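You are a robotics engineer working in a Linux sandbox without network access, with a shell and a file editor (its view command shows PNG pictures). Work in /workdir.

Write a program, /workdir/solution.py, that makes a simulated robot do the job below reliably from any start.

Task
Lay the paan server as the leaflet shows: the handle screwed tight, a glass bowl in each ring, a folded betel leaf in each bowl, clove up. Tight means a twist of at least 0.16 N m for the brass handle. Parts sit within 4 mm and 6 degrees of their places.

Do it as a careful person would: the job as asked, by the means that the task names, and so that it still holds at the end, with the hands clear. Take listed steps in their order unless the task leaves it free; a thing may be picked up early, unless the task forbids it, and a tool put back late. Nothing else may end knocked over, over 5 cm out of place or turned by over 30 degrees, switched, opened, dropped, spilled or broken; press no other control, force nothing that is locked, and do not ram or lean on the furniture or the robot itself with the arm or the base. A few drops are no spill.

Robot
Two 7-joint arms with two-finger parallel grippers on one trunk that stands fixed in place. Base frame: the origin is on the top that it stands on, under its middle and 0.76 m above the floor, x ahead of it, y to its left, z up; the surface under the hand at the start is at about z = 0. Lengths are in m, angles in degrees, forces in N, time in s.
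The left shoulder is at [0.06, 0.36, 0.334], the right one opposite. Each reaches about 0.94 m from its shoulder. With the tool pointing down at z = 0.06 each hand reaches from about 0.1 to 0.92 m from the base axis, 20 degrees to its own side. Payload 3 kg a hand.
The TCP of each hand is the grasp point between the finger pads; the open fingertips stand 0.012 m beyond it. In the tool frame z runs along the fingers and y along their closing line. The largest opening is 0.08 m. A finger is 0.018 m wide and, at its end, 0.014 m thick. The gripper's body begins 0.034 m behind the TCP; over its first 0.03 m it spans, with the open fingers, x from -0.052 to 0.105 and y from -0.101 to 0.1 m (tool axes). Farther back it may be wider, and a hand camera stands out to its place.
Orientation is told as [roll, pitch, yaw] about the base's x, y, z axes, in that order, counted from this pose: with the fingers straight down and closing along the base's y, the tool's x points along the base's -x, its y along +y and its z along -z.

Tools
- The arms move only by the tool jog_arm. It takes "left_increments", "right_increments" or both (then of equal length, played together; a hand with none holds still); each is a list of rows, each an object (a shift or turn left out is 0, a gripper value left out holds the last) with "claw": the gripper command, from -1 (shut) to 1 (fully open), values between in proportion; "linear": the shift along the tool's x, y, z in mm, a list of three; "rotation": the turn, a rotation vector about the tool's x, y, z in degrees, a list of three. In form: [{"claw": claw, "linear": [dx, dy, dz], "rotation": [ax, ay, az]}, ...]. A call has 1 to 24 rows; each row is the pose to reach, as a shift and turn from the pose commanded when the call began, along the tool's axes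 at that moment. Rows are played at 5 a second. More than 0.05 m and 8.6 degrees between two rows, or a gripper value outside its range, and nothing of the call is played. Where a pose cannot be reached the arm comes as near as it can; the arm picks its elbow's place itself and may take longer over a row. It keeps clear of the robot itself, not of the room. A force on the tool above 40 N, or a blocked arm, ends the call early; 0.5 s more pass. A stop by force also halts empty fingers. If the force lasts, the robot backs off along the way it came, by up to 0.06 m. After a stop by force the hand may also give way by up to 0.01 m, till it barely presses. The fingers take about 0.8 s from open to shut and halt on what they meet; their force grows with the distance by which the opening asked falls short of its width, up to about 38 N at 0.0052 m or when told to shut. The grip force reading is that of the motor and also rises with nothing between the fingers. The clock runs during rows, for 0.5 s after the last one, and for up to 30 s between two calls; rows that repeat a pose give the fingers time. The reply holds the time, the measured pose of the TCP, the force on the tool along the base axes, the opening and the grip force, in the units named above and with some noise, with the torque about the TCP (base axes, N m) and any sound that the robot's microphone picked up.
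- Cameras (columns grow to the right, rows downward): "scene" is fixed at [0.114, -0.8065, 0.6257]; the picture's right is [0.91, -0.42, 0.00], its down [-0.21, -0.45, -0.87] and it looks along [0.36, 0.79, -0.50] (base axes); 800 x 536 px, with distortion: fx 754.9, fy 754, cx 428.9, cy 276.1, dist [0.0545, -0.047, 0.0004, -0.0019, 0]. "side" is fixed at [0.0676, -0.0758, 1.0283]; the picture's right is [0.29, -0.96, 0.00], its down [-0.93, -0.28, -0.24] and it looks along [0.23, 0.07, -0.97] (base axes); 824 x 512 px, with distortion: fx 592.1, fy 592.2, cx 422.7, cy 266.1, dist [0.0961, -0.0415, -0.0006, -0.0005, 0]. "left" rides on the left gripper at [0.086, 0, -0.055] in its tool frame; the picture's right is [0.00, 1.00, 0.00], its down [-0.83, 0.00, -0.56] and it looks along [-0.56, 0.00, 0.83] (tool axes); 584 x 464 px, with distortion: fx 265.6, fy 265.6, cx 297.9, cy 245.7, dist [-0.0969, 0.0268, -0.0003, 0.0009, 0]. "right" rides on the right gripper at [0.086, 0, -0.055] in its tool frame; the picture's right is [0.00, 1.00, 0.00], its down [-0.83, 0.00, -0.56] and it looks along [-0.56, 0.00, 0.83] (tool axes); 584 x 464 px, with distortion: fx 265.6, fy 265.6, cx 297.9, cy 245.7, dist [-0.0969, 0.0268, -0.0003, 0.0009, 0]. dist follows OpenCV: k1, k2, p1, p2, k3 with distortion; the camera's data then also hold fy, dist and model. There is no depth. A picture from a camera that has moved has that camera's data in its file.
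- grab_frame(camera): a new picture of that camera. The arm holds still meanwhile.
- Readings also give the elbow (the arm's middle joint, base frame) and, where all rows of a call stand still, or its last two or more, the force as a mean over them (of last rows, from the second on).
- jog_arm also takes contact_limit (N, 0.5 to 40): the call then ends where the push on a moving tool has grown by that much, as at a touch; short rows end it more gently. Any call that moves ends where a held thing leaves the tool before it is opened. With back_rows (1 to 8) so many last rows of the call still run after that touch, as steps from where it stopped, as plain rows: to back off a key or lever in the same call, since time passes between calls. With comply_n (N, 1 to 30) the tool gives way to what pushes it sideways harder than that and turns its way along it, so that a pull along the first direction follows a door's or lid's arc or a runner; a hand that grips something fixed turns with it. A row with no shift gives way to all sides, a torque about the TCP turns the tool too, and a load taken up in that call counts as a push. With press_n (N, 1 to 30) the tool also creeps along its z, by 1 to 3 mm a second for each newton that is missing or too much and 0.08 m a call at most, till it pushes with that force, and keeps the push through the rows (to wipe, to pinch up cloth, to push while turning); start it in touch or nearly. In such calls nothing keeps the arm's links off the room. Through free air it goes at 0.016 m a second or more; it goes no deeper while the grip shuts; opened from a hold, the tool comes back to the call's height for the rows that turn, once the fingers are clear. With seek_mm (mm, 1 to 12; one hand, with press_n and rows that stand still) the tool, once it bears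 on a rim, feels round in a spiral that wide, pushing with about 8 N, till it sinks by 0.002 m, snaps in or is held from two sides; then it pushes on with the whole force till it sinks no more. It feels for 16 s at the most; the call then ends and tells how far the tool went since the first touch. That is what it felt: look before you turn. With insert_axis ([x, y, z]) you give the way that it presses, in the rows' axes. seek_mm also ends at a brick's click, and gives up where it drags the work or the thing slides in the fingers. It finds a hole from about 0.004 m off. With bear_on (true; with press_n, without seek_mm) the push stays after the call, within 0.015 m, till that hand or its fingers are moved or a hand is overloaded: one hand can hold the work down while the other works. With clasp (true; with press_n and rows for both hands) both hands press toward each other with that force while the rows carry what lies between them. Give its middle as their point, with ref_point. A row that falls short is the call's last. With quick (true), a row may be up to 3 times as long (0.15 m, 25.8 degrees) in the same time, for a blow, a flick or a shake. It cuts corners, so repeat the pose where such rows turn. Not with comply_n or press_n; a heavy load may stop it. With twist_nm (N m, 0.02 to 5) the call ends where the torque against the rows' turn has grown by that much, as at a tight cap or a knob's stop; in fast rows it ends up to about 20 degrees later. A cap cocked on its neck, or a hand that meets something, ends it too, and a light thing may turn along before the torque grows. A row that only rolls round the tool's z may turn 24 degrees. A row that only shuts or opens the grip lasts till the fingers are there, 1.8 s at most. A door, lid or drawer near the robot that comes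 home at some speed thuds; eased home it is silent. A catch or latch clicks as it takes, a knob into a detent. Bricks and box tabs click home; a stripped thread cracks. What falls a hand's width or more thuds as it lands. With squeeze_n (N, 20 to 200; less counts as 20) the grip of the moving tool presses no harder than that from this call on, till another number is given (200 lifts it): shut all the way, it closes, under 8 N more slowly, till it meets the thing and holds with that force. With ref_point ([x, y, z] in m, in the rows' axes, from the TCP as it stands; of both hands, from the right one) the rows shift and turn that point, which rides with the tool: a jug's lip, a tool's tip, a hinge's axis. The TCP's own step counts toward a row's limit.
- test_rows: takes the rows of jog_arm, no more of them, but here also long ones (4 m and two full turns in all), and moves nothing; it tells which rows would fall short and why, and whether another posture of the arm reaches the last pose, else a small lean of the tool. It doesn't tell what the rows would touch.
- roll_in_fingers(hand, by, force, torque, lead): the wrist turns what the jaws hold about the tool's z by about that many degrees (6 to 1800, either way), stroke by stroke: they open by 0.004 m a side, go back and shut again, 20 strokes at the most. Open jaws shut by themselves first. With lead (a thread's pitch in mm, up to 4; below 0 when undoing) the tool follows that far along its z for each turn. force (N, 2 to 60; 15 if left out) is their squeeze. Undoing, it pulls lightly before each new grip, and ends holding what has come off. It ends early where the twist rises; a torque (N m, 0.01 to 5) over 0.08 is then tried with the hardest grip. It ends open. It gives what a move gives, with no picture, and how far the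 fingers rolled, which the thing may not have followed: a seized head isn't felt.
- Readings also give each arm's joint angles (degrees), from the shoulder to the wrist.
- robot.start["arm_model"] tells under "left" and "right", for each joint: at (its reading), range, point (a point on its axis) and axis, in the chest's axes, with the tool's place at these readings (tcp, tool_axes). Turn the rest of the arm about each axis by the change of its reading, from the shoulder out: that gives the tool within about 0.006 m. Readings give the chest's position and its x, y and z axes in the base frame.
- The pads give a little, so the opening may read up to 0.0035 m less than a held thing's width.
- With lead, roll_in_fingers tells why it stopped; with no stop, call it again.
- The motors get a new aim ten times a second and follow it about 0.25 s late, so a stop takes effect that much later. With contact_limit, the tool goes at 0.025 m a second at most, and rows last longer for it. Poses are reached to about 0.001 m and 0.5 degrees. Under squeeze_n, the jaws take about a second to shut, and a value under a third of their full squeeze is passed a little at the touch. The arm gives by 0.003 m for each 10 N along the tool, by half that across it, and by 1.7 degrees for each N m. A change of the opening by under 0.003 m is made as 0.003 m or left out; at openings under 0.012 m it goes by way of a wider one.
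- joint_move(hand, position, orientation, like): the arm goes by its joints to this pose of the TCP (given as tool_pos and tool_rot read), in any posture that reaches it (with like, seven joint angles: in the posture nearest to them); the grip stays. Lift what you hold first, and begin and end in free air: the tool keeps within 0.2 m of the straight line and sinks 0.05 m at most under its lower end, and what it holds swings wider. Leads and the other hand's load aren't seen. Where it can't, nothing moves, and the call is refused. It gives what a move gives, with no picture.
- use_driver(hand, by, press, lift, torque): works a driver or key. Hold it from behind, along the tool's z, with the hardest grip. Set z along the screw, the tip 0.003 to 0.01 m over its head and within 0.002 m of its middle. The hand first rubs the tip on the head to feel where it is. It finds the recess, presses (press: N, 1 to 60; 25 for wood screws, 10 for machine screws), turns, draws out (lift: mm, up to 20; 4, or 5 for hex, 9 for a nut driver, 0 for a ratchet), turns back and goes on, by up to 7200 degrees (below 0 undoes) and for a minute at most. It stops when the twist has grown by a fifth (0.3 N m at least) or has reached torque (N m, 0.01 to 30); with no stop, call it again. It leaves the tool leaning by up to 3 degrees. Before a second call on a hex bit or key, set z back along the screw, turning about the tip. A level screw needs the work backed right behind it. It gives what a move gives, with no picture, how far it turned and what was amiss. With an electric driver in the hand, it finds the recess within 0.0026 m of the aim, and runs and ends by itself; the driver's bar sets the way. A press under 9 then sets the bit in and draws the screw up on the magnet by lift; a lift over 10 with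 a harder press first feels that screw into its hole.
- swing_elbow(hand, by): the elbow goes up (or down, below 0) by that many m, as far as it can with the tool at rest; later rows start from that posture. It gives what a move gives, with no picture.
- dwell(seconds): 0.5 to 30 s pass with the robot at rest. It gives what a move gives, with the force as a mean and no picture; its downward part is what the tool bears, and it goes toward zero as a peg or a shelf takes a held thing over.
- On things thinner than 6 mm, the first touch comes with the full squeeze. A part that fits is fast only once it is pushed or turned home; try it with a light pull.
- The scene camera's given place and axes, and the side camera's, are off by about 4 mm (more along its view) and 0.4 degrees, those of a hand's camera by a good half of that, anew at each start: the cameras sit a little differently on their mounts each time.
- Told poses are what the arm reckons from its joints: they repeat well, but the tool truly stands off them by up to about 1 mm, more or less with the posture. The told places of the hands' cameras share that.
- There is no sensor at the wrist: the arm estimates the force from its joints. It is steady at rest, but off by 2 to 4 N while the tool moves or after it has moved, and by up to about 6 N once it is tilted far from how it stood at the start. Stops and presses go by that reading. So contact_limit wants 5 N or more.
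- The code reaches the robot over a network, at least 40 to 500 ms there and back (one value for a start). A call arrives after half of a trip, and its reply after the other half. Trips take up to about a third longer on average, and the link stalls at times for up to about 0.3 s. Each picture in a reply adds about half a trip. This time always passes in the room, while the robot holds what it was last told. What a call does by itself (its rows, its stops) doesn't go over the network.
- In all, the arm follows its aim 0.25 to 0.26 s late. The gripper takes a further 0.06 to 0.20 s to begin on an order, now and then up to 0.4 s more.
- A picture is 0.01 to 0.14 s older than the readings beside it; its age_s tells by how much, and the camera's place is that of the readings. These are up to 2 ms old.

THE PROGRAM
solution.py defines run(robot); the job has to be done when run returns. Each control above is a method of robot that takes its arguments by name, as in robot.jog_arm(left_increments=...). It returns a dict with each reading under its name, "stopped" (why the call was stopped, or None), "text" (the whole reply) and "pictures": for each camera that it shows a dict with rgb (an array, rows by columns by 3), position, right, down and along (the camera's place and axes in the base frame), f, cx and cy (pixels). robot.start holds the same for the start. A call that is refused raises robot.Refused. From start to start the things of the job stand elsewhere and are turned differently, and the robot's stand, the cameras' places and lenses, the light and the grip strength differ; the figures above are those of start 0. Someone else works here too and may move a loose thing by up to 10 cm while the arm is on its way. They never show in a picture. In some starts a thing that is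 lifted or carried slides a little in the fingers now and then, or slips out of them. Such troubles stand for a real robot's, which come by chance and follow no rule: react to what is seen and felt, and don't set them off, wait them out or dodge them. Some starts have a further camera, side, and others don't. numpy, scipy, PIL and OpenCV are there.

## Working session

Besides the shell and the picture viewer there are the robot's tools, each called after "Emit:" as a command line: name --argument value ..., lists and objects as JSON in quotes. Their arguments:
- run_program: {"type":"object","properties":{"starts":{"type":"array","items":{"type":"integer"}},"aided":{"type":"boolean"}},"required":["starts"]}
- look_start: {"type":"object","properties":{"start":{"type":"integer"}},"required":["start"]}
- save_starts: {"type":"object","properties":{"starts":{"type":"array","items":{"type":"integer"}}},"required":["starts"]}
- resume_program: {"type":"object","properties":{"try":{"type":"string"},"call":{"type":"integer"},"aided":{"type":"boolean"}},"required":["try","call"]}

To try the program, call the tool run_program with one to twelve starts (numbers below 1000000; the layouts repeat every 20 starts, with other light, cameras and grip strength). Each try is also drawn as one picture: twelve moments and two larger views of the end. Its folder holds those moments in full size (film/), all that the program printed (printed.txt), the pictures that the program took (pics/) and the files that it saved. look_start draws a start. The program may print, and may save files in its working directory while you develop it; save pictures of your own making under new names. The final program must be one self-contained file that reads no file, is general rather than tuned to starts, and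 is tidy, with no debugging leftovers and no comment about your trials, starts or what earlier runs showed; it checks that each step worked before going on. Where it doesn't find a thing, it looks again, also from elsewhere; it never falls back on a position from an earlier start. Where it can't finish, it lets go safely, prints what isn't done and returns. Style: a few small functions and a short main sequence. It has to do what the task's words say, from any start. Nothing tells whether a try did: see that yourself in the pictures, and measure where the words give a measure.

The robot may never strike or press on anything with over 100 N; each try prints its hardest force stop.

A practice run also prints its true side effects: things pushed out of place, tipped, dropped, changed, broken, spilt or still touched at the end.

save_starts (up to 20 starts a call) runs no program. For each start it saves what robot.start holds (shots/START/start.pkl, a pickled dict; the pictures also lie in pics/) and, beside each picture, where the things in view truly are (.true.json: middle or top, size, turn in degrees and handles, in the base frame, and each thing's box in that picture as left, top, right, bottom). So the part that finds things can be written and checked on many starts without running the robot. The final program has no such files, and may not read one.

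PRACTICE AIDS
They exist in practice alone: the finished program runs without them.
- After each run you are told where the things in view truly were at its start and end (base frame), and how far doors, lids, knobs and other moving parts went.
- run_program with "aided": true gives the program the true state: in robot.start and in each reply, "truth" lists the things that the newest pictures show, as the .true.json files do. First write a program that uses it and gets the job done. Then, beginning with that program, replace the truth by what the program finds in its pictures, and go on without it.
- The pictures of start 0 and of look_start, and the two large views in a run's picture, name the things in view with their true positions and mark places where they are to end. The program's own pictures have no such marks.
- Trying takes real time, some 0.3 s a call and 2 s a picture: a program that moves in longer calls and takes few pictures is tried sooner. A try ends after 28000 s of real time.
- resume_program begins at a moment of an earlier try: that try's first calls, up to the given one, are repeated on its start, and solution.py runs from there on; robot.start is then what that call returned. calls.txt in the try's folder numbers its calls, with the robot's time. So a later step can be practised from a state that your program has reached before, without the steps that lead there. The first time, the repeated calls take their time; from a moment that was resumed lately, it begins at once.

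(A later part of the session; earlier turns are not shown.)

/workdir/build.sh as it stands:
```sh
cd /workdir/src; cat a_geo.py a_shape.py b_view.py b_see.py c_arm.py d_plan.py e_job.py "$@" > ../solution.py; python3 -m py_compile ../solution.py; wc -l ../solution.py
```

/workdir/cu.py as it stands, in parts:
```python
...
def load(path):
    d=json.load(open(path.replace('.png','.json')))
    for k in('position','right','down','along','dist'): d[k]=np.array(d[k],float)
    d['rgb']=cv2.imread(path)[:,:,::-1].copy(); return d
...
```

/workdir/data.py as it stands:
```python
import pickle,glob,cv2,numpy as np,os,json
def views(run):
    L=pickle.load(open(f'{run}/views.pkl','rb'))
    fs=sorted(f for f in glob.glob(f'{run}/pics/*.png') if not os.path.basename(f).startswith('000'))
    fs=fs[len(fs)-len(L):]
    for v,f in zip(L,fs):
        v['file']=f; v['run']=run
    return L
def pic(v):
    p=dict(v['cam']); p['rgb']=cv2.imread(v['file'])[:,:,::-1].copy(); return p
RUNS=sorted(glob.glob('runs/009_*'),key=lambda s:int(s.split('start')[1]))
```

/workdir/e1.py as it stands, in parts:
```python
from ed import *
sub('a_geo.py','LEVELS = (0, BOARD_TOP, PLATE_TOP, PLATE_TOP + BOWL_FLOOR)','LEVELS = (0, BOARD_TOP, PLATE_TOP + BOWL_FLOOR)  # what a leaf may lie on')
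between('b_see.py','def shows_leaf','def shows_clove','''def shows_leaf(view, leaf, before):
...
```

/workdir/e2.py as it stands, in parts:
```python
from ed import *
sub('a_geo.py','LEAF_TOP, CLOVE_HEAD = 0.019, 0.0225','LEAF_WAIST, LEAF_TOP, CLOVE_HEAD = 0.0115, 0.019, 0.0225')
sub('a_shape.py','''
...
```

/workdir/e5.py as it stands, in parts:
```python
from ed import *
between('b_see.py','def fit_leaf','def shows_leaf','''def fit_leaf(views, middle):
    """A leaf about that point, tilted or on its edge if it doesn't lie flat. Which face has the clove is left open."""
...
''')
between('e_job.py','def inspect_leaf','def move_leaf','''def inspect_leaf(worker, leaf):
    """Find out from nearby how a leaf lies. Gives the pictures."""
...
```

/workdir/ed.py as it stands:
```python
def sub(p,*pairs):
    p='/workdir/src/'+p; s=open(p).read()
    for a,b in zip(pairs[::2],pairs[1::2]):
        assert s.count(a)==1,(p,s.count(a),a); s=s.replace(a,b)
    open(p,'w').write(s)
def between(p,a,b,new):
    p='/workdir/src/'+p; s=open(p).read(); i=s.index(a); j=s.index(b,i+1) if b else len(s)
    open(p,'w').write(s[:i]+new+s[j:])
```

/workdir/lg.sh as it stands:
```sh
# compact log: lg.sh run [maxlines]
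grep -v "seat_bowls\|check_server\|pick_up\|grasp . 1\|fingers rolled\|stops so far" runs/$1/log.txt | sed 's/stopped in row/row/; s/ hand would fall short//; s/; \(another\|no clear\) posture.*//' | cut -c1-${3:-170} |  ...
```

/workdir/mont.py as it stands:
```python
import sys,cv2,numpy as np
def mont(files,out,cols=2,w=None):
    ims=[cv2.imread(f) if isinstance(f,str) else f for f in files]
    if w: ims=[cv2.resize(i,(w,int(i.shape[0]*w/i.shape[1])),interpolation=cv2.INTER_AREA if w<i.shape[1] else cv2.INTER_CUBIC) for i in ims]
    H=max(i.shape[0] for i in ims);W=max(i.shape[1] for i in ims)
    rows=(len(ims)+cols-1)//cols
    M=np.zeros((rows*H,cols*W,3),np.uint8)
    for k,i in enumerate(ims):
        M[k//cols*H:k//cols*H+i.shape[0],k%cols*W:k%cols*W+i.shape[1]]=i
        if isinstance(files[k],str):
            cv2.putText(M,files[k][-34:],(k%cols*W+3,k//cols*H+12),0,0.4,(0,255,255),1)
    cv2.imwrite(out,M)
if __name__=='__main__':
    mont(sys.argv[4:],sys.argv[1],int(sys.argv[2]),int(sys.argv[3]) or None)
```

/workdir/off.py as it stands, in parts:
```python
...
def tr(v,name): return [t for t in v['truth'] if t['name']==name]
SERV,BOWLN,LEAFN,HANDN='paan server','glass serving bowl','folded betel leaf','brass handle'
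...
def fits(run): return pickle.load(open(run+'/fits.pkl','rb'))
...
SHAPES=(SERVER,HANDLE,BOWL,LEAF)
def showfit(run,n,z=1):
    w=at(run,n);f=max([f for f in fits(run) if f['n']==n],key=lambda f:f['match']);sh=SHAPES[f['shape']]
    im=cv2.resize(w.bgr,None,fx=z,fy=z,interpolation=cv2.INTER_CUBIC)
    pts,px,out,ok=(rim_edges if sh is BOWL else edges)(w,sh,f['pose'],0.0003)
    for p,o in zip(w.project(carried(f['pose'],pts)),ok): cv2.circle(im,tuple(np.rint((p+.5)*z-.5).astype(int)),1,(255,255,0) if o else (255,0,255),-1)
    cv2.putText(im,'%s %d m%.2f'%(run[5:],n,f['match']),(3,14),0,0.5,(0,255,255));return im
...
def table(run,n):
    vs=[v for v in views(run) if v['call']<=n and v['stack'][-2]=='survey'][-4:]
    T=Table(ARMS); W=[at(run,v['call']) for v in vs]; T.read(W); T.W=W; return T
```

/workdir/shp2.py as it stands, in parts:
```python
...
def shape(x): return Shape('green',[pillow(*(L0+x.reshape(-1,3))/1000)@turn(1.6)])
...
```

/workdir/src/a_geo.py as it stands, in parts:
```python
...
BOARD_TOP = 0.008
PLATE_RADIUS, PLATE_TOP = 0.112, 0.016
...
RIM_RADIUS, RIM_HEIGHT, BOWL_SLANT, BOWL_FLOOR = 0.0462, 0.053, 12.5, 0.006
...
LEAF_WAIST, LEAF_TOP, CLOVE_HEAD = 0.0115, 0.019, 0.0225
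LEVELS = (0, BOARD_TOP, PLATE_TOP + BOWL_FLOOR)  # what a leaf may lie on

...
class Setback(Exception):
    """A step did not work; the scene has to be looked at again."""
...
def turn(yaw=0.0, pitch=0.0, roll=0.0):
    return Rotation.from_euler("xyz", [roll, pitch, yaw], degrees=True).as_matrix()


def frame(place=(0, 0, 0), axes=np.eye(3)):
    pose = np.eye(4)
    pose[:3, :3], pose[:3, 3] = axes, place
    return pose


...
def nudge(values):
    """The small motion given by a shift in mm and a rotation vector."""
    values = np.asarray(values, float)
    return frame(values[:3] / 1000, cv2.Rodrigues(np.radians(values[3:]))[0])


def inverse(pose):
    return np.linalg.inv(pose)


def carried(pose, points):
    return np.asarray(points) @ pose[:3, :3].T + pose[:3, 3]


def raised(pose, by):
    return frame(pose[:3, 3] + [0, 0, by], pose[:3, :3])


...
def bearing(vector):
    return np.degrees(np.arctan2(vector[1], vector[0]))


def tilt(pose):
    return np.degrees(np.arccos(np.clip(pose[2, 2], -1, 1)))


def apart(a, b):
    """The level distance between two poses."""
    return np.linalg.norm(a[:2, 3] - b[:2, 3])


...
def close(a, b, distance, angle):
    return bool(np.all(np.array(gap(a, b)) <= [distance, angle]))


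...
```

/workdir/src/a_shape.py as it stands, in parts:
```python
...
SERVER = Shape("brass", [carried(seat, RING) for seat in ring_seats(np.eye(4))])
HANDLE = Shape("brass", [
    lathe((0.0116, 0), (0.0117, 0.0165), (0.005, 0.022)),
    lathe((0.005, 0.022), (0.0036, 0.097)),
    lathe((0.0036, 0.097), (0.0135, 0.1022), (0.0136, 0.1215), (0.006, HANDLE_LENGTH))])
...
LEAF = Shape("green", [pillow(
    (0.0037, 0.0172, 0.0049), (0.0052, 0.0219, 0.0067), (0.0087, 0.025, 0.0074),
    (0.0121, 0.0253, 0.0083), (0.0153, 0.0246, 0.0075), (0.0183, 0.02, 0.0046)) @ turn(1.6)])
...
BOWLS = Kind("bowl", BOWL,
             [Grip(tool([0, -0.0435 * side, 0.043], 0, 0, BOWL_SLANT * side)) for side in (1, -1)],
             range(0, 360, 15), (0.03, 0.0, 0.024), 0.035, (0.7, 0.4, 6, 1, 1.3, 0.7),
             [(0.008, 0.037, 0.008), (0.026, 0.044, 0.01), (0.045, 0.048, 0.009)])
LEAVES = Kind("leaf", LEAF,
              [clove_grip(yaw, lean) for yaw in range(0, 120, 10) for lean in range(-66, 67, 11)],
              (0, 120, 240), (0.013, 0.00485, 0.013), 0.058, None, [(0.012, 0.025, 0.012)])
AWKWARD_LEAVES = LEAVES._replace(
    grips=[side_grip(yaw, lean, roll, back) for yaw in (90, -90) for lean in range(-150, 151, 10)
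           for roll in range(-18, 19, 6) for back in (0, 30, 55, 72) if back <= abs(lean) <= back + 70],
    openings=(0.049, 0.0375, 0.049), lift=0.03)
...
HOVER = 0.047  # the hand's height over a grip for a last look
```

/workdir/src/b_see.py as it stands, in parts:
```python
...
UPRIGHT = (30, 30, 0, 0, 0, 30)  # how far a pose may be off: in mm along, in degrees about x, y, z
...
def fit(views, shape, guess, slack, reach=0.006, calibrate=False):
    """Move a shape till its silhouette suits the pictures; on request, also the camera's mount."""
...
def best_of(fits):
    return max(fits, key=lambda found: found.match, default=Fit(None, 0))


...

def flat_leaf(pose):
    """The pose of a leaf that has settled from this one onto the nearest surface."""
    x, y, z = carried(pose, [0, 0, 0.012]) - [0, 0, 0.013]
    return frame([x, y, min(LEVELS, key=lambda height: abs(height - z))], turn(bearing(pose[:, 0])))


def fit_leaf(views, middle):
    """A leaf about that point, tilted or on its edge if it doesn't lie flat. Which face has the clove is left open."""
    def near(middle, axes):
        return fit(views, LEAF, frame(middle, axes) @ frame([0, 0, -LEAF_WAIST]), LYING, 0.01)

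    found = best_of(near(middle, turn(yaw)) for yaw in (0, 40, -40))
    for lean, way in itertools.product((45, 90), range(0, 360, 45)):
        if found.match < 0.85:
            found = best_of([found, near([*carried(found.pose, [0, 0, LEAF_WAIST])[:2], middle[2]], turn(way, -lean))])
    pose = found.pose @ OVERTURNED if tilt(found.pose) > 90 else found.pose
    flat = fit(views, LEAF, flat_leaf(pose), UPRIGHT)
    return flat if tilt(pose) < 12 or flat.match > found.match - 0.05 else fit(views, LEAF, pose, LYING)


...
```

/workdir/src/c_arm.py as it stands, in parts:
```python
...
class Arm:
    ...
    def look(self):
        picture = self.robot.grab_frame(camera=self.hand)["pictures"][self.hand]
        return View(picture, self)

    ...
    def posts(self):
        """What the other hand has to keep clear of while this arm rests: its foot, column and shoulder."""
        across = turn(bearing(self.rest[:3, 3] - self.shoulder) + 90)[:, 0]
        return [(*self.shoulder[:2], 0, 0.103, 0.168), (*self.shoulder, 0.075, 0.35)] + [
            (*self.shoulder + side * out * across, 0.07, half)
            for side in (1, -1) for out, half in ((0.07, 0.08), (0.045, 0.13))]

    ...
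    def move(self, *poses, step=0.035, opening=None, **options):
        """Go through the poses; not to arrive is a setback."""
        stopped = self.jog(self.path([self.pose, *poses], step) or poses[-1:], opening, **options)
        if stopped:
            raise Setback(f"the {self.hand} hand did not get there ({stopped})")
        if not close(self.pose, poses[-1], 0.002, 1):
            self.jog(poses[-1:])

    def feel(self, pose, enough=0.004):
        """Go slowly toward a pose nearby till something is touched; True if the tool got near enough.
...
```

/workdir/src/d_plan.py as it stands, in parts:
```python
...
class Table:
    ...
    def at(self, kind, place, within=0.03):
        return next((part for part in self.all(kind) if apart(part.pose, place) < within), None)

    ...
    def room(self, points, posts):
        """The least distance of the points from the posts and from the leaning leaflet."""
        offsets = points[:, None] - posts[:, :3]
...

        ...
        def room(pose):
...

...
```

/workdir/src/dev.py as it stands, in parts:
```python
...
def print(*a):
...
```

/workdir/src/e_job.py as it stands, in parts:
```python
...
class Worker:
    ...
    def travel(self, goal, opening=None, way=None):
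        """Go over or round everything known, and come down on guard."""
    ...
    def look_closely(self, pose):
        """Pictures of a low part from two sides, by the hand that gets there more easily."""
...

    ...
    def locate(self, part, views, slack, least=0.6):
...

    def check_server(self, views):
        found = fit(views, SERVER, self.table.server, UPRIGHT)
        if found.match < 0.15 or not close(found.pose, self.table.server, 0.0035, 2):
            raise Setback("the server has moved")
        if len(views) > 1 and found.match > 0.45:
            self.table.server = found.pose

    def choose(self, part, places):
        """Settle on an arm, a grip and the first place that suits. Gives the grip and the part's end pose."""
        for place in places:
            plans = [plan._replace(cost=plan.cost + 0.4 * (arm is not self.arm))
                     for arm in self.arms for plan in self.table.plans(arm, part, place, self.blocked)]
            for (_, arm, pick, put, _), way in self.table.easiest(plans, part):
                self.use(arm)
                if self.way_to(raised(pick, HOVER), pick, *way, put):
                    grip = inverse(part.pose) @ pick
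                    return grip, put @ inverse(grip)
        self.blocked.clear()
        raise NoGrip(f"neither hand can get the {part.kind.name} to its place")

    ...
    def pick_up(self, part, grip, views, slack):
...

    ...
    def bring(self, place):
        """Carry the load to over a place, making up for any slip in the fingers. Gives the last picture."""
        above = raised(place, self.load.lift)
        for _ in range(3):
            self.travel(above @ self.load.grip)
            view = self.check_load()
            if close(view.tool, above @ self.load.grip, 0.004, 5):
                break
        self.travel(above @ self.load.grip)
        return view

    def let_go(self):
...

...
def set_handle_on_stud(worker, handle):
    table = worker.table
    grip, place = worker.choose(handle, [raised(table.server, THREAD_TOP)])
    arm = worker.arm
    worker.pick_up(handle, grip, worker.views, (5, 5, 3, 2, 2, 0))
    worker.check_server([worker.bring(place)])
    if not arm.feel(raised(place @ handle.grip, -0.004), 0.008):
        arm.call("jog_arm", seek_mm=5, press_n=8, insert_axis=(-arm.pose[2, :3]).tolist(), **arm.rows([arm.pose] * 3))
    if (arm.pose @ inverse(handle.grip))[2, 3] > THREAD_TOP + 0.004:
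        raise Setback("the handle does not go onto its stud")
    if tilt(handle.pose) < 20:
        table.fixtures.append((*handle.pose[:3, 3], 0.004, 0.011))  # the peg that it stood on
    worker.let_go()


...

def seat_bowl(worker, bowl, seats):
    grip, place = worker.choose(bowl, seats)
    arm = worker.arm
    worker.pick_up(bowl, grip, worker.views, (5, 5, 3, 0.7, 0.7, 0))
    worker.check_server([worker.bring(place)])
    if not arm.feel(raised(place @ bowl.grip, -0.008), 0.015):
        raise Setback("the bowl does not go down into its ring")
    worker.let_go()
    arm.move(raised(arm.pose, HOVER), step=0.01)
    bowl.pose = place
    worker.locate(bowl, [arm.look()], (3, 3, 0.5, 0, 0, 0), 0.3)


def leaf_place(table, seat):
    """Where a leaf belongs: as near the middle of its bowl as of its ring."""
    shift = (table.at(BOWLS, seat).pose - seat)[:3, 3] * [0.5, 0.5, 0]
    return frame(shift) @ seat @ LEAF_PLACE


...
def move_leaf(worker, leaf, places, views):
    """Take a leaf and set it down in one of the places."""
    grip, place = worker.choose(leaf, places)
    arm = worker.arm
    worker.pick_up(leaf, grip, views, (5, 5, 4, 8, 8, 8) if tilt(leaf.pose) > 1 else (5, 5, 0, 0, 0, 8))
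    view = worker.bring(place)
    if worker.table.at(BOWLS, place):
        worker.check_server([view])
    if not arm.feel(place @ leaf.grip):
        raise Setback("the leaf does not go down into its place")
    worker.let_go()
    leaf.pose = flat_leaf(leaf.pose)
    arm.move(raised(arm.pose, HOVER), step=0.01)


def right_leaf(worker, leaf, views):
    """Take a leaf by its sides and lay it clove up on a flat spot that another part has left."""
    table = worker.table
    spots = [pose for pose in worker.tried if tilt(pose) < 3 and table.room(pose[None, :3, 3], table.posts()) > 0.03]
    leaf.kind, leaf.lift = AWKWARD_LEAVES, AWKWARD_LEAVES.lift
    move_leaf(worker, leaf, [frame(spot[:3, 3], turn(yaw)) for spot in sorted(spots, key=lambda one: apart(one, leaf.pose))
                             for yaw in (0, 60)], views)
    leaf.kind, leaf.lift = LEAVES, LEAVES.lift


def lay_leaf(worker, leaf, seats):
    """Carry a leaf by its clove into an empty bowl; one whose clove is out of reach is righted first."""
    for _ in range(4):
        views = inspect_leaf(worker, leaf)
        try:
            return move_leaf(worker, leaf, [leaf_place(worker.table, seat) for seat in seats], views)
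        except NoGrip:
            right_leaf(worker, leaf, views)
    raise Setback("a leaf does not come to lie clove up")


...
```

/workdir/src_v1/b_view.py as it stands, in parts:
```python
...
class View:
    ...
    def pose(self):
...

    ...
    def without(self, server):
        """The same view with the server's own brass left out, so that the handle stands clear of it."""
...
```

```bash
cd /workdir && sh lg.sh 030_start82 30 200 | grep -v "test:"; echo; grep -v "test:" runs/030_start96/log.txt | grep -n "stop\|Setback\|THROW\|throw" | cut -c1-220 | tail -50
```

```text
 fit 21 calibrate l 5 m0.94 server [254   5  -1] t0.1 err [-0.6  0.4 -0.5] T0
 fit 39 calibrate r 5 m0.94 server [255   6   0] t0.1 err [-0.1  0.7 -0.3] T0
 survey 39 7.0s stand 0.499 cups 3 [('h', 420, -188, 8, 0), ('l', 355, -152, 8, 0), ('l', 181, -164, 8, 0), ('l', 335, -218, 8, 0), ('b', 186, 200, 8, 0), ('b', 423, 200, 8, 0), ('b', 305, 201, 8, 0)]
 fit 44 grasp r 5 m0.99 handle [ 420 -188    8] t0.2 err [ 0.2  0.5 -0.7] T0
 grip 47 r 0.0 -> 0.0272 26.9 [ 0.4205 -0.1875  0.1194] [0.3, 0.3, 70.1] [-2.2, 1.3, -0.4]
 fit 50 held r 1 m0.95 handle [ 419 -187   34] t0.5 err [-0.2  0.5  0.2] T0
 fit 54 held r 1 m0.30 handle [261   5  28] t2.4 err [-7.4  9.7 -4.2] T11
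   stop 57 row 2 (right hand): the force on the to rows 8 from [0.2546, 0.0051, 0.1598] [1.1, -0.7, -0.3] to [0.2546, 0.0059, 0.1598] [0.3, -1.2, 0.4] 0.0265 26.6
   stop 58 row 2 (right hand): the force on the to rows 8 from [0.2546, 0.0059, 0.1598] [0.3, -1.2, 0.4] to [0.2553, 0.0057, 0.1594] [1.2, -1.1, -0.8] 0.0265 26.9
   stop 59 row 2 (right hand): the force on the to rows 8 from [0.2553, 0.0057, 0.1594] [1.2, -1.1, -0.8] to [0.2548, 0.0052, 0.1592] [0.7, -0.2, -1.7] 0.0265 26.9
   call 60 t 89.9 ['the right tool went since the first touch: [0.0056, 0.0009, -0.0007]']
Setback: the handle does not go onto its stud
 fit 63 held r 1 m0.89 handle [270 -16  45] t10.7 err [-0.3  1.1  0.1] T9
 fit 68 held r 1 m0.97 handle [ 420 -187   33] t0.6 err [0.6 1.1 0.9] T1
 grip 72 r 0.045 -> 0.0456 0.1 [ 0.4215 -0.1851  0.135 ] [0.4, -10.1, 69.4] [-0.8, 1.4, 0.8]
 survey 88 6.7s stand 0.499 cups 3 [('h', 420, -187, 8, 0), ('l', 355, -152, 8, 0), ('l', 181, -164, 8, 0), ('l', 335, -219, 8, 0), ('b', 188, 201, 8, 0), ('b', 423, 201, 8, 0), ('b', 305, 200, 8, 0)]
 fit 93 grasp l 5 m0.98 handle [ 420 -187    8] t0.2 err [ 0.1  0.1 -0.3] T0
 grip 96 l 0.0 -> 0.0272 27.2 [ 0.4201 -0.1863  0.1202] [-0.3, -0.2, -109.9] [-1.3, -1.2, 0.6]
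 fit 99 held l 1 m0.90 handle [ 420 -187   34] t0.2 err [0.  0.7 0.5] T0
 fit 103 held l 1 m0.91 handle [255   5  49] t0.1 err [-0.5  0.8  0.2] T0
   stop 106 row 8 (left hand): the force on the too rows 8 from [0.2555, 0.0059, 0.1609] [-0.7, -0.8, -2.9] to [0.2553, 0.006, 0.1362] [-0.6, -1.4, -5.2] 0.0272 27.0
 grip 107 l 0.045 -> 0.0452 0.1 [0.2549 0.0054 0.1362] [-0.4, -0.2, -110.4] [-0.9, 0.0, -1.2]
 fit 110 screw_on_handle l 1 m1.00 handle [255   6  23] t0.2 err [-0.3  0.4 -1.1] T0
 fit 116 screw_on_handle l 1 m0.98 handle [255   5  19] t0.0 err [-0.1  0.4 -0.7] T0
 fit 126 grasp r 5 m0.89 bowl [188 201   9] t0.4 err [0.5 0.5 1.1] T0
 grip 129 r 0.0 -> 0.0044 27.0 [0.1495 0.1787 0.0521] [-13.3, -0.7, 120.0] [0.5, 0.3, -0.9]
 fit 132 held r 1 m0.62 bowl [187 199  39] t0.6 err [ 0.2 -0.4  1.6] T1
 fit 136 held r 1 m0.63 bowl [223 -50  48] t1.9 err [ 0.7 -0.4 -1. ] T2
   stop 139 row 10 (right hand): the force on the t rows 11 from [0.1929, -0.0182, 0.0941] [-1.2, 0.1, -0.6] to [0.1922, -0.0182, 0.0612] [-0.3, 0.0, -1.4] 0.0044 27.3
 grip 140 r 0.024 -> 0.0245 0.2 [ 0.1923 -0.0181  0.0611] [-12.7, -0.2, 45.1] [-0.6, 0.1, -0.3]

227:   call 405 t 846.0 ['stops so far: 2, the hardest at 40 N']
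228:   call 406 t 847.9 ['stops so far: 2, the hardest at 40 N']
229:   call 409 t 853.5 ['stops so far: 2, the hardest at 40 N']
230:   call 410 t 857.4 ['stops so far: 2, the hardest at 40 N']
232:Setback: neither hand can get the leaf to its place
233:   call 413 t 891.2 ['stops so far: 2, the hardest at 40 N']
234:   call 415 t 892.3 ['stops so far: 2, the hardest at 40 N']
235:   call 417 t 897.1 ['stops so far: 2, the hardest at 40 N']
236:   call 418 t 898.0 ['stops so far: 2, the hardest at 40 N']
237:   call 421 t 900.5 ['stops so far: 2, the hardest at 40 N']
238:   call 424 t 905.8 ['stops so far: 2, the hardest at 40 N']
239:   call 425 t 906.7 ['stops so far: 2, the hardest at 40 N']
240:   call 427 t 909.8 ['stops so far: 2, the hardest at 40 N']
241:   call 430 t 912.2 ['stops so far: 2, the hardest at 40 N']
243:   call 433 t 931.7 ['stops so far: 2, the hardest at 40 N']
244:   call 436 t 936.7 ['stops so far: 2, the hardest at 40 N']
249:   call 439 t 942.5 ['stops so far: 2, the hardest at 40 N']
250:   call 441 t 948.7 ['stops so far: 2, the hardest at 40 N']
251:   call 442 t 950.4 ['stops so far: 2, the hardest at 40 N']
252:   call 443 t 952.3 ['stops so far: 2, the hardest at 40 N']
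253:   call 446 t 957.1 ['stops so far: 2, the hardest at 40 N']
255:   call 450 t 964.0 ['stops so far: 2, the hardest at 40 N']
256:   call 451 t 968.5 ['stops so far: 2, the hardest at 40 N']
260:   call 453 t 970.1 ['stops so far: 2, the hardest at 40 N']
261:   stop 454 stopped in row 8 (right hand): the force on the to rows 8 from [0.2307, 0.1642, 0.0691] [0.5, 0.9, 2.2] to [0.2311, 0.1654, 0.0431] [-0.6, 2.4, 2.5] 0.013 0.1
262:   stop 455 stopped in row 1 (right hand): the force on the to rows 1 from [0.2311, 0.1654, 0.0431] [-0.6, 2.4, 2.5] to [0.2312, 0.1653, 0.0434] [-1.7, 0.3, -1.4] 0.013 0.1
263:   stop 456 stopped in row 2 (right hand): the force on the to rows 2 from [0.2312, 0.1653, 0.0434] [-1.7, 0.3, -1.4] to [0.2312, 0.1649, 0.0431] [-0.3, 1.9, 0.2] 0.013 0.1
264:Setback: the fingers met something beside the leaf
265:   call 458 t 980.1 ['stops so far: 2, the hardest at 40 N']
266:   call 460 t 981.2 ['stops so far: 2, the hardest at 40 N']
267:   call 462 t 984.9 ['stops so far: 2, the hardest at 40 N']
268:   call 465 t 987.2 ['stops so far: 2, the hardest at 40 N']
269:   call 468 t 992.0 ['stops so far: 2, the hardest at 40 N']
270:   call 469 t 992.9 ['stops so far: 2, the hardest at 40 N']
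271:   call 471 t 996.2 ['stops so far: 2, the hardest at 40 N']
272:   call 474 t 999.3 ['stops so far: 2, the hardest at 40 N']
274:   call 477 t 1014.4 ['stops so far: 2, the hardest at 40 N']
275:   call 480 t 1019.4 ['stops so far: 2, the hardest at 40 N']
280:   call 483 t 1025.3 ['stops so far: 2, the hardest at 40 N']
281:   call 485 t 1031.9 ['stops so far: 2, the hardest at 40 N']
282:   call 486 t 1033.6 ['stops so far: 2, the hardest at 40 N']
283:   call 487 t 1035.3 ['stops so far: 2, the hardest at 40 N']
284:   call 490 t 1040.1 ['stops so far: 2, the hardest at 40 N']
286:   call 494 t 1046.4 ['stops so far: 2, the hardest at 40 N']
287:   call 495 t 1050.9 ['stops so far: 2, the hardest at 40 N']
291:   call 497 t 1052.7 ['stops so far: 2, the hardest at 40 N']
292:   stop 498 stopped in row 8 (right hand): the force on the to rows 8 from [0.231, 0.1657, 0.069] [0.1, 1.6, 0.4] to [0.2306, 0.1665, 0.0441] [-0.6, 0.8, 0.7] 0.0133 0.1
293:   stop 499 stopped in row 2 (right hand): the force on the to rows 2 from [0.2306, 0.1665, 0.0441] [-0.6, 0.8, 0.7] to [0.2309, 0.1662, 0.0437] [-0.2, 1.3, 0.0] 0.0133 0.1
294:   stop 500 stopped in row 2 (right hand): the force on the to rows 2 from [0.2309, 0.1662, 0.0437] [-0.2, 1.3, 0.0] to [0.2307, 0.167, 0.0435] [-0.7, 0.2, 3.1] 0.0133 0.1
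295:Setback: the fingers met something beside the leaf
```

```bash
cd /workdir && grep -v "test:" runs/030_start96/log.txt | awk '/stops so far/{k=$0; sub(/.*stops so far/,"",k); if(k==p) next; p=k} {print}' | grep -n -B7 -A2 "stops so far" | cut -c1-230
```

```text
76- fit 213 grasp r 1 m0.88 leaf [231 162   8] t0.0 err [ 4.5  2.9 -7.5] T0 y0.2
77- fit 213 grasp r 3 m0.59 leaf [229 161   8] t0.0 err [ 2.5  1.8 -7.5] T0 y-0.0
78- fit 213 grasp r 1 m0.60 leaf [230 161   8] t0.0 err [ 2.9  2.1 -7.5] T0 y-0.0
79-   stop 215 stopped in row 8 (right hand): the force on the to rows 8 from [0.2296, 0.161, 0.0691] [-1.3, 0.8, 0.5] to [0.2299, 0.1618, 0.0435] [-0.4, 3.0, 2.4] 0.0128 0.4
80-   stop 216 stopped in row 2 (right hand): the force on the to rows 2 from [0.2299, 0.1618, 0.0435] [-0.4, 3.0, 2.4] to [0.2294, 0.162, 0.0436] [-1.6, 1.0, 4.1] 0.0126 0.1
81-   stop 217 stopped in row 2 (right hand): the force on the to rows 2 from [0.2294, 0.162, 0.0436] [-1.6, 1.0, 4.1] to [0.2293, 0.1616, 0.0436] [-0.4, 2.7, 0.4] 0.0126 0.0
82-Setback: the fingers met something beside the leaf
83:   call 219 t 485.6 ['stops so far: 2, the hardest at 40 N']
84- survey 236 7.9s stand 0.555 cups 4 [('h', 315, 147, 18, 0), ('l', 389, -44, 8, 0), ('l', 315, -32, 8, 0), ('l', 226, 163, 8, 0), ('b', 378, 148, 16, 0), ('b', 282, 92, 16, 0), ('b', 282, 202, 16, 0)]
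85- fit 242 check_server l 2 m0.58 server [316 148   0] t0.0 err [-0.4  0.9  0. ] T0
```

```bash
cd /workdir && sed -n '208,222p' runs/030_start96/calls.txt | cut -c1-260; tail -5 runs/030_start96/printed.txt | cut -c1-300; grep -l "stops so far" runs/02[3-9]*/log.txt runs/030*/log.txt; grep -v "test:" runs/030_start96/log.txt | sed -n '55,78p' | cut -c1-200
```

```text
208 462.7 s grab_frame
209 465.2 s test_rows
210 465.4 s test_rows
211 469.1 s jog_arm
212 473.6 s jog_arm
213 473.9 s grab_frame
214 475.4 s jog_arm
215 478.1 s jog_arm
216 479.2 s jog_arm
217 480.6 s jog_arm
218 480.9 s test_rows
219 485.6 s jog_arm
220 485.8 s test_rows
221 486.6 s jog_arm
222 486.9 s test_rows
Setback: neither hand can get the leaf to its place
Setback: neither hand can get the leaf to its place
Setback: the fingers met something beside the leaf
Setback: the fingers met something beside the leaf
dev: same setback again
runs/030_start96/log.txt
 fit 153 grasp r 3 m0.85 leaf [246 -82   8] t0.0 err [-0.9 -0.5  0.5] T0 y-0.7
 fit 153 grasp r 1 m0.83 leaf [246 -83   8] t0.0 err [-0.8 -0.9  0.5] T0 y-0.6
 grip 156 r 0.00485 -> 0.0053 0.4 [ 0.247  -0.0834  0.039 ] [0.0, -0.1, 118.7] [-0.4, 0.8, 1.1]
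 dwelt 157 0.0053 0.9
 grip 158 r 0.00885 -> 0.0085 0.1 [ 0.247  -0.0834  0.0389] [0.0, -0.1, 118.7] [-0.2, 0.9, 1.0]
 grip 159 r 0.0048306 -> 0.0052 1.0 [ 0.247  -0.0835  0.0389] [0.0, -0.1, 118.7] [-0.1, 0.8, 0.9]
 dwelt 160 0.0052 0.6
 grip 161 r 0.00885 -> 0.0084 0.1 [ 0.247  -0.0835  0.0388] [0.0, -0.1, 118.7] [-0.3, 0.6, 1.1]
 grip 162 r 0.0048112 -> 0.005 2.4 [ 0.247  -0.0835  0.0388] [0.0, -0.1, 118.7] [-0.2, 0.7, 0.7]
 dwelt 163 0.005 1.6
 green 165 1939.0 0.80 leaf [246 -83  37] t0.2 err [ 0.2 -1.4 -0.2] T0 y-0.3
 grip 170 r 0.0045 -> 0.0036 0.0 [0.2164 0.1686 0.1611] [-10.6, -2.5, -151.2] [-0.4, 2.0, -0.6]
  dropped leaf 170 [0.216 0.169 0.161]
 green 174 3279.0 0.00 leaf [282 201  80] t0.3 err [55.7 45.1 64.8] T0 y-47.8
Setback: the leaf is not in the fingers
 survey 191 8.2s stand 0.555 cups 3 [('h', 316, 147, 19, 0), ('l', 314, -31, 8, 0), ('l', 389, -43, 8, 0), ('l', 225, 161, 8, 0), ('b', 282, 203, 16, 0), ('b', 282, 92, 16, 0), ('b', 377, 147, 16, 0)]
 fit 197 check_server l 2 m0.57 server [315 148   0] t0.0 err [-0.5  0.8  0. ] T0
 fit 197 seat_bowls l 2 m0.88 bowl [282 202  17] t0.0 err [-1.   1.   0.6] T0
 fit 197 seat_bowls l 2 m0.93 bowl [282  92  16] t0.0 err [-0.8 -0.1  0.3] T0
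 fit 197 seat_bowls l 2 m0.79 bowl [378 148  16] t0.0 err [-0.8  0.1  0.4] T0
 clove 208 True yaw 79.0 leaf [228 161   8] t0.0 err [ 1.6  1.5 -7.5] T0 y-0.0 f0.97
 fit 213 grasp r 1 m0.88 leaf [231 162   8] t0.0 err [ 4.5  2.9 -7.5] T0 y0.2
 fit 213 grasp r 3 m0.59 leaf [229 161   8] t0.0 err [ 2.5  1.8 -7.5] T0 y-0.0
 fit 213 grasp r 1 m0.60 leaf [230 161   8] t0.0 err [ 2.9  2.1 -7.5] T0 y-0.0
```

```bash
cd /workdir && python3 - <<'E'
from ed import *
sub('a_geo.py','LEVELS = (0, BOARD_TOP, PLATE_TOP + BOWL_FLOOR)','LEVELS = (0, BOARD_TOP, PLATE_TOP, PLATE_TOP + BOWL_FLOOR)')
between('b_see.py','def flat_leaf(pose):','def fit_leaf(','''def flat_leaves(pose):
    """The poses of a leaf that has settled from this one onto each of the two nearest surfaces."""
    x, y, z = carried(pose, [0, 0, 0.012]) - [0, 0, 0.013]
    levels = sorted(LEVELS, key=lambda level: abs(level - z))[:2]
    return [frame([x, y, level], turn(bearing(pose[:, 0]))) for level in levels]


''')
sub('b_see.py','    flat = fit(views, LEAF, flat_leaf(pose), UPRIGHT)\n','    flat = best_of(fit(views, LEAF, guess, UPRIGHT) for guess in flat_leaves(pose))\n')
sub('e_job.py','    leaf.pose = flat_leaf(leaf.pose)\n','    leaf.pose = flat_leaves(leaf.pose)[0]\n',
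'''        found = fit(views, SERVER, self.table.server, UPRIGHT)
        if found.match < 0.15 or not close(found.pose, self.table.server, 0.0035, 2):
            raise Setback("the server has moved")
        if len(views) > 1 and found.match > 0.45:
''','''        found = fit(views, SERVER, self.table.server, UPRIGHT)
        doubt = 1 if len(views) > 1 else 2
        if found.match < 0.15 or not close(found.pose, self.table.server, 0.0035 * doubt, 2 * doubt):
            raise Setback("the server has moved")
        if doubt == 1 and found.match > 0.45:
''',
'''    def choose(self, part, places):''','''    def free_spots(self, part):
        """Flat places that other parts have left and that have room for this one, the nearest first."""
        needed = 0.005 + max(radius for _, radius, _ in part.kind.posts)
        spots = [frame(pose[:3, 3]) for pose in self.tried
                 if tilt(pose) < 3 and self.table.room(pose[None, :3, 3], self.table.posts()) > needed]
        return sorted(spots, key=lambda spot: apart(spot, part.pose))

    def choose(self, part, places):''')
between('e_job.py','def seat_bowl(worker, bowl, seats):','def leaf_place(','''def move_bowl(worker, bowl, places, views):
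    """Take a bowl by its wall and set it down in one of the places."""
    grip, place = worker.choose(bowl, places)
    arm = worker.arm
    worker.pick_up(bowl, grip, views, (5, 5, 3, 0.7, 0.7, 0))
    worker.check_server([worker.bring(place)])
    if not arm.feel(raised(place @ bowl.grip, -0.008), 0.015):
        raise Setback("the bowl does not go down into its place")
    worker.let_go()
    arm.move(raised(arm.pose, HOVER), step=0.01)
    bowl.pose = place
    worker.locate(bowl, [arm.look()], (3, 3, 0.5, 0, 0, 0), 0.3)


def seat_bowl(worker, bowl, seats):
    """Put a bowl into an empty ring; where no hand can take it straight there, by way of a free spot."""
    try:
        move_bowl(worker, bowl, seats, worker.views)
    except NoGrip:
        move_bowl(worker, bowl, worker.free_spots(bowl), worker.views)
        move_bowl(worker, bowl, seats, worker.look_closely(bowl.pose))


''')
between('e_job.py','def right_leaf(','def lay_leaf(','''def right_leaf(worker, leaf, views):
    """Take a leaf by its sides and lay it clove up on a free spot."""
    leaf.kind, leaf.lift = AWKWARD_LEAVES, AWKWARD_LEAVES.lift
    spots = [spot @ frame(axes=turn(yaw)) for spot in worker.free_spots(leaf) for yaw in (0, 60)]
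    move_leaf(worker, leaf, spots, views)
    leaf.kind, leaf.lift = LEAVES, LEAVES.lift


''')
# the server is checked inside bring, whenever the place is on it
sub('e_job.py','''        """Carry the load to over a place, making up for any slip in the fingers. Gives the last picture."""''','''        """Carry the load to over a place, making up for any slip in the fingers."""''',
'''                break
        self.travel(above @ self.load.grip)
        return view
''','''                break
        if apart(place, self.table.server) < PLATE_RADIUS:
            self.check_server([view])
        self.travel(above @ self.load.grip)
''',
'''    worker.check_server([worker.bring(place)])
    if not arm.feel(raised(place @ handle.grip''','''    worker.bring(place)
    if not arm.feel(raised(place @ handle.grip''',
'''    worker.check_server([worker.bring(place)])
    if not arm.feel(raised(place @ bowl.grip''','''    worker.bring(place)
    if not arm.feel(raised(place @ bowl.grip''',
'''    view = worker.bring(place)
    if worker.table.at(BOWLS, place):
        worker.check_server([view])
''','''    worker.bring(place)
''')
E
grep -h "Setback" runs/02[35]_*/log.txt | sort | uniq -c | sort -rn; cat t21.py; grep -h " held " runs/02[35]_*/log.txt runs/030*/log.txt | grep -c handle
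```

```text
      4 Setback: the leaf is not in the fingers
      4 Setback: neither hand can get the leaf to its place
      4 Setback: a leaf does not show its clove
      3 Setback: a leaf is not in sight
      2 Setback: a leaf is not where it was expected
      1 Setback: the server has moved
      1 Setback: the leaf is not where it was expected
      1 Setback: the leaf has moved
from off import *
import re,time,multiprocessing
def one(run):
    V=views(run);o=run[5:]
    for l in open(run+'/log.txt'):
        if m:=re.match(r' clove (\d+) \w+ yaw ([\d.]+) leaf \[(.*?)\] t([\d.]+).* T(\d+)',l):
            W=[at(run,c) for c in [v['call'] for v in V if v['call']<=int(m[1])][-2:]];t=time.time()
            p=np.array(m[3].split(),float)/1000;c=min([x['centre'] for x in tr(W[-1].v,LEAFN)],key=lambda c:np.linalg.norm(c-p))
            f=fit_leaf(W,np.array(c));P=with_clove(W,f.pose)
            o+=' m%.2f/t%.0f(%s)f%.2f/%.0fs'%(f.match,tilt(P),m[5],max(abs(facing(w,P)) for w in W),time.time()-t)+('!!' if abs(tilt(P)-int(m[5]))>8 else '')
    return o
with multiprocessing.Pool(8) as P:
    for o in P.imap(one,sorted(sum([glob.glob('runs/'+a+'*') for a in sys.argv[1:]],[]))): print(o)
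61
```

```bash
cd /workdir && cat > t24.py <<'E'
from off import *
import multiprocessing,time
def held2(view, shape, grip, slack, G):
    held = shape._replace(pieces=[carried(inverse(grip), piece) for piece in shape.pieces])
    found = fit([view], held, view.tool, slack, 0.004)
    for slide, swing in G:
        if found.match < 0.8:
            guess = view.tool @ nudge(np.multiply([0, 0, slide, 0, swing, 0], slack))
            slipped = fit([view], held, guess, slack, 0.004)
            found = slipped if slipped.match > found.match + 0.08 else found
    return found._replace(pose=found.pose @ inverse(grip))
A=[(0.8, 0), (1.7, 0), (0.3, 2), (0.3, -2), (1, 4.5), (1, -4.5)]
B=list(itertools.product((0.5,1.4,2.3),(0,1.5,-1.5,3,-3,4.5,-4.5)))
def one(run):
    o=[];F=fits(run)
    for f in F:
        if f['who']!='held' or f['match']>=0.8: continue
        w=at(run,f['n']); sh=SHAPES[f['shape']]; grip=inverse(f['guess'])@w.tool
        if not w.v['truth']: continue
        if sh is HANDLE:
            srv=[g for g in F if g['shape']==0 and g['nv']>1][0]['pose']; v=w.v; w=w.without(srv)
        nm,off=(HANDN,0.0625) if sh is HANDLE else (BOWLN,0.027)
        r=[]
        for G in (A,B):
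            g=held2(w,sh,grip,f['slack'],G); c=carried(g.pose,[0,0,off])
            t=min(tr(w.v,nm),key=lambda t:np.linalg.norm(c-t['centre']))
            r.append((g.match,np.linalg.norm((c-t['centre'])[:2])*1000,(c-t['centre'])[2]*1000))
        c=carried(f['guess'],[0,0,off])
        o.append((run,f['n'],nm[-6:],np.linalg.norm((c-t['centre'])[:2])*1000,(c-t['centre'])[2]*1000,t['tilt'],r))
    return o
with multiprocessing.Pool(8) as P:
    R=sum(P.map(one,sorted(sum([glob.glob('runs/'+a+'*') for a in sys.argv[1:]],[]))),[])
print(len(R))
for r in R:
    if r[6][0]!=r[6][1] or r[3]>4 or abs(r[4])>5: print(r[0][5:],r[1],r[2],'nominal off %.1f %.1f T%s'%r[3:6],' | '.join('m%.2f %.1f %.1f'%x for x in r[6]))
E
timeout 550 python3 t24.py 023 025 030
```

```text
154
023_start30 83 g bowl nominal off 0.4 1.5 T2 m0.59 0.9 3.1 | m0.72 0.8 3.1
023_start30 101 g bowl nominal off 1.1 4.3 T2 m0.59 2.0 1.2 | m0.60 2.0 1.2
023_start30 123 g bowl nominal off 0.6 0.9 T1 m0.69 1.5 2.4 | m0.52 1.8 -1.0
023_start33 102 g bowl nominal off 1.3 8.2 T1 m0.77 0.5 2.2 | m0.77 0.5 2.2
023_start33 106 g bowl nominal off 1.2 7.6 T0 m0.63 0.6 2.2 | m0.67 0.8 2.4
023_start33 127 g bowl nominal off 1.4 3.2 T2 m0.72 1.9 0.2 | m0.71 1.9 0.2
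023_start41 100 g bowl nominal off 0.2 2.2 T0 m0.54 0.7 3.6 | m0.57 0.8 3.9
023_start45 104 g bowl nominal off 0.5 2.2 T4 m0.55 0.7 0.1 | m0.64 0.9 0.2
023_start45 152 g bowl nominal off 0.4 0.8 T2 m0.64 0.5 0.7 | m0.72 0.5 0.7
023_start46 81 g bowl nominal off 1.5 2.3 T0 m0.55 1.5 -0.2 | m0.68 4.0 -3.6
023_start46 106 g bowl nominal off 0.8 3.1 T1 m0.49 0.9 4.0 | m0.64 0.6 4.3
023_start47 106 g bowl nominal off 0.6 2.0 T1 m0.62 0.8 0.9 | m0.69 1.1 -4.5
023_start52 81 g bowl nominal off 0.6 3.6 T1 m0.77 1.7 1.4 | m0.77 1.6 1.4
023_start52 98 g bowl nominal off 0.9 2.4 T1 m0.73 1.2 0.9 | m0.73 1.3 0.9
025_start60 84 g bowl nominal off 0.8 2.7 T1 m0.69 0.7 2.9 | m0.69 0.7 2.9
025_start60 101 g bowl nominal off 0.8 2.6 T1 m0.61 1.5 0.9 | m0.71 1.5 -1.4
025_start60 105 g bowl nominal off 0.7 2.1 T1 m0.67 1.0 1.4 | m0.58 1.5 1.9
025_start64 91 g bowl nominal off 0.9 1.9 T1 m0.64 1.5 2.3 | m0.69 1.6 2.2
025_start64 96 g bowl nominal off 0.5 1.3 T2 m0.55 0.6 1.9 | m0.64 2.4 -0.7
025_start64 101 g bowl nominal off 0.4 1.5 T2 m0.72 0.6 3.4 | m0.70 0.6 3.2
025_start64 106 g bowl nominal off 1.0 1.6 T2 m0.56 1.1 2.0 | m0.66 1.1 2.0
025_start64 146 g bowl nominal off 0.3 1.3 T1 m0.54 1.2 1.6 | m0.63 1.2 1.7
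025_start64 151 g bowl nominal off 0.7 1.2 T2 m0.79 0.2 2.5 | m0.78 0.3 2.4
025_start64 169 g bowl nominal off 0.4 2.4 T1 m0.65 1.8 2.4 | m0.63 1.5 2.3
025_start64 173 g bowl nominal off 0.8 2.1 T1 m0.70 2.0 2.0 | m0.71 2.0 1.9
025_start66 103 g bowl nominal off 0.6 1.7 T1 m0.57 3.2 -5.8 | m0.57 3.1 -5.9
025_start68 79 g bowl nominal off 0.6 0.1 T1 m0.63 1.4 0.6 | m0.54 0.8 1.1
025_start68 82 g bowl nominal off 0.2 5.1 T1 m0.67 1.3 0.2 | m0.76 2.6 -3.7
025_start68 99 g bowl nominal off 1.3 1.6 T1 m0.61 1.7 -0.1 | m0.73 1.3 1.3
025_start68 103 g bowl nominal off 1.1 1.7 T2 m0.68 1.2 2.4 | m0.72 1.2 2.5
025_start69 85 g bowl nominal off 0.4 2.3 T2 m0.66 0.3 2.2 | m0.75 0.4 2.3
025_start69 106 g bowl nominal off 0.4 1.7 T0 m0.71 0.4 0.8 | m0.74 0.3 0.7
025_start69 130 g bowl nominal off 1.0 1.9 T2 m0.55 1.0 1.5 | m0.64 0.6 1.4
025_start71 106 g bowl nominal off 1.9 9.5 T3 m0.73 0.8 -0.8 | m0.73 0.8 -0.8
025_start71 128 g bowl nominal off 1.9 2.2 T1 m0.69 1.7 -0.1 | m0.80 1.7 -0.1
025_start74 117 g bowl nominal off 1.3 1.0 T1 m0.65 1.0 1.3 | m0.65 1.0 1.2
025_start74 121 g bowl nominal off 0.8 6.7 T1 m0.71 1.1 1.0 | m0.71 1.1 1.0
025_start74 124 g bowl nominal off 0.8 6.8 T2 m0.75 1.0 0.5 | m0.75 1.0 0.5
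025_start75 77 g bowl nominal off 0.6 1.6 T1 m0.64 2.2 -1.7 | m0.63 1.2 -0.4
025_start75 81 g bowl nominal off 0.7 1.4 T2 m0.80 0.6 1.8 | m0.82 0.5 1.8
025_start75 98 g bowl nominal off 1.1 1.5 T0 m0.75 1.4 0.4 | m0.80 1.4 0.5
025_start77 79 g bowl nominal off 1.0 -0.4 T0 m0.73 0.4 2.2 | m0.68 0.3 2.2
025_start77 100 g bowl nominal off 0.7 2.5 T1 m0.71 0.4 2.7 | m0.76 0.4 2.8
025_start78 103 g bowl nominal off 1.0 1.7 T1 m0.51 1.0 1.3 | m0.60 0.8 0.5
025_start78 120 g bowl nominal off 1.2 1.0 T1 m0.66 0.8 1.4 | m0.80 0.9 1.4
025_start79 98 g bowl nominal off 0.8 2.6 T1 m0.63 1.4 2.1 | m0.63 1.5 2.1
025_start79 102 g bowl nominal off 0.9 1.9 T1 m0.47 1.0 2.3 | m0.59 0.3 3.9
030_start80 79 g bowl nominal off 0.7 2.6 T1 m0.52 1.1 0.2 | m0.62 1.1 0.2
030_start80 103 g bowl nominal off 0.9 2.0 T2 m0.61 3.2 -5.1 | m0.60 1.6 0.7
030_start82 54 handle nominal off 15.6 15.3 T11 m0.32 15.4 -4.7 | m0.33 16.5 -4.9
030_start82 174 g bowl nominal off 1.1 1.2 T1 m0.62 3.4 -5.7 | m0.64 0.9 1.7
030_start82 178 g bowl nominal off 0.6 0.9 T1 m0.71 2.1 -3.3 | m0.58 1.2 0.2
030_start84 86 g bowl nominal off 0.5 7.0 T2 m0.36 2.6 -8.1 | m0.41 2.7 -8.2
030_start84 94 g bowl nominal off 0.9 7.6 T1 m0.68 1.4 1.9 | m0.76 1.2 4.1
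030_start84 98 g bowl nominal off 0.7 7.8 T1 m0.78 0.4 2.0 | m0.78 0.4 2.0
030_start84 163 g bowl nominal off 1.7 13.5 T1 m0.79 1.2 1.0 | m0.74 1.2 0.9
030_start84 166 g bowl nominal off 2.2 13.5 T1 m0.78 0.4 1.6 | m0.76 0.7 1.8
030_start84 225 g bowl nominal off 0.2 2.9 T1 m0.70 0.6 0.7 | m0.72 2.0 5.7
030_start88 84 g bowl nominal off 1.1 2.0 T4 m0.76 1.6 1.8 | m0.71 1.7 1.8
030_start88 108 g bowl nominal off 0.9 1.7 T1 m0.52 0.5 4.0 | m0.51 0.5 3.7
030_start91 101 g bowl nominal off 0.2 2.6 T1 m0.71 1.5 0.7 | m0.72 2.9 2.4
030_start96 79 g bowl nominal off 0.4 1.6 T2 m0.56 0.4 1.0 | m0.66 1.9 -4.0
030_start96 96 g bowl nominal off 0.7 1.4 T1 m0.70 0.4 0.2 | m0.71 1.0 1.0
030_start96 100 g bowl nominal off 1.0 1.9 T2 m0.63 0.8 0.2 | m0.67 0.7 0.2
030_start99 106 g bowl nominal off 0.5 1.1 T1 m0.51 0.5 1.2 | m0.60 2.1 3.3
```

```bash
cd /workdir && python3 - <<'E'
from off import *
run='runs/030_start82'
ims=[showfit(run,n,1)[100:464,120:480] for n in (50,54,63)]
cv2.imwrite('/tmp/a.png',cv2.resize(np.hstack(ims),None,fx=1.4,fy=1.4,interpolation=cv2.INTER_CUBIC))
E
sh build.sh
```

```text
1315 ../solution.py
```

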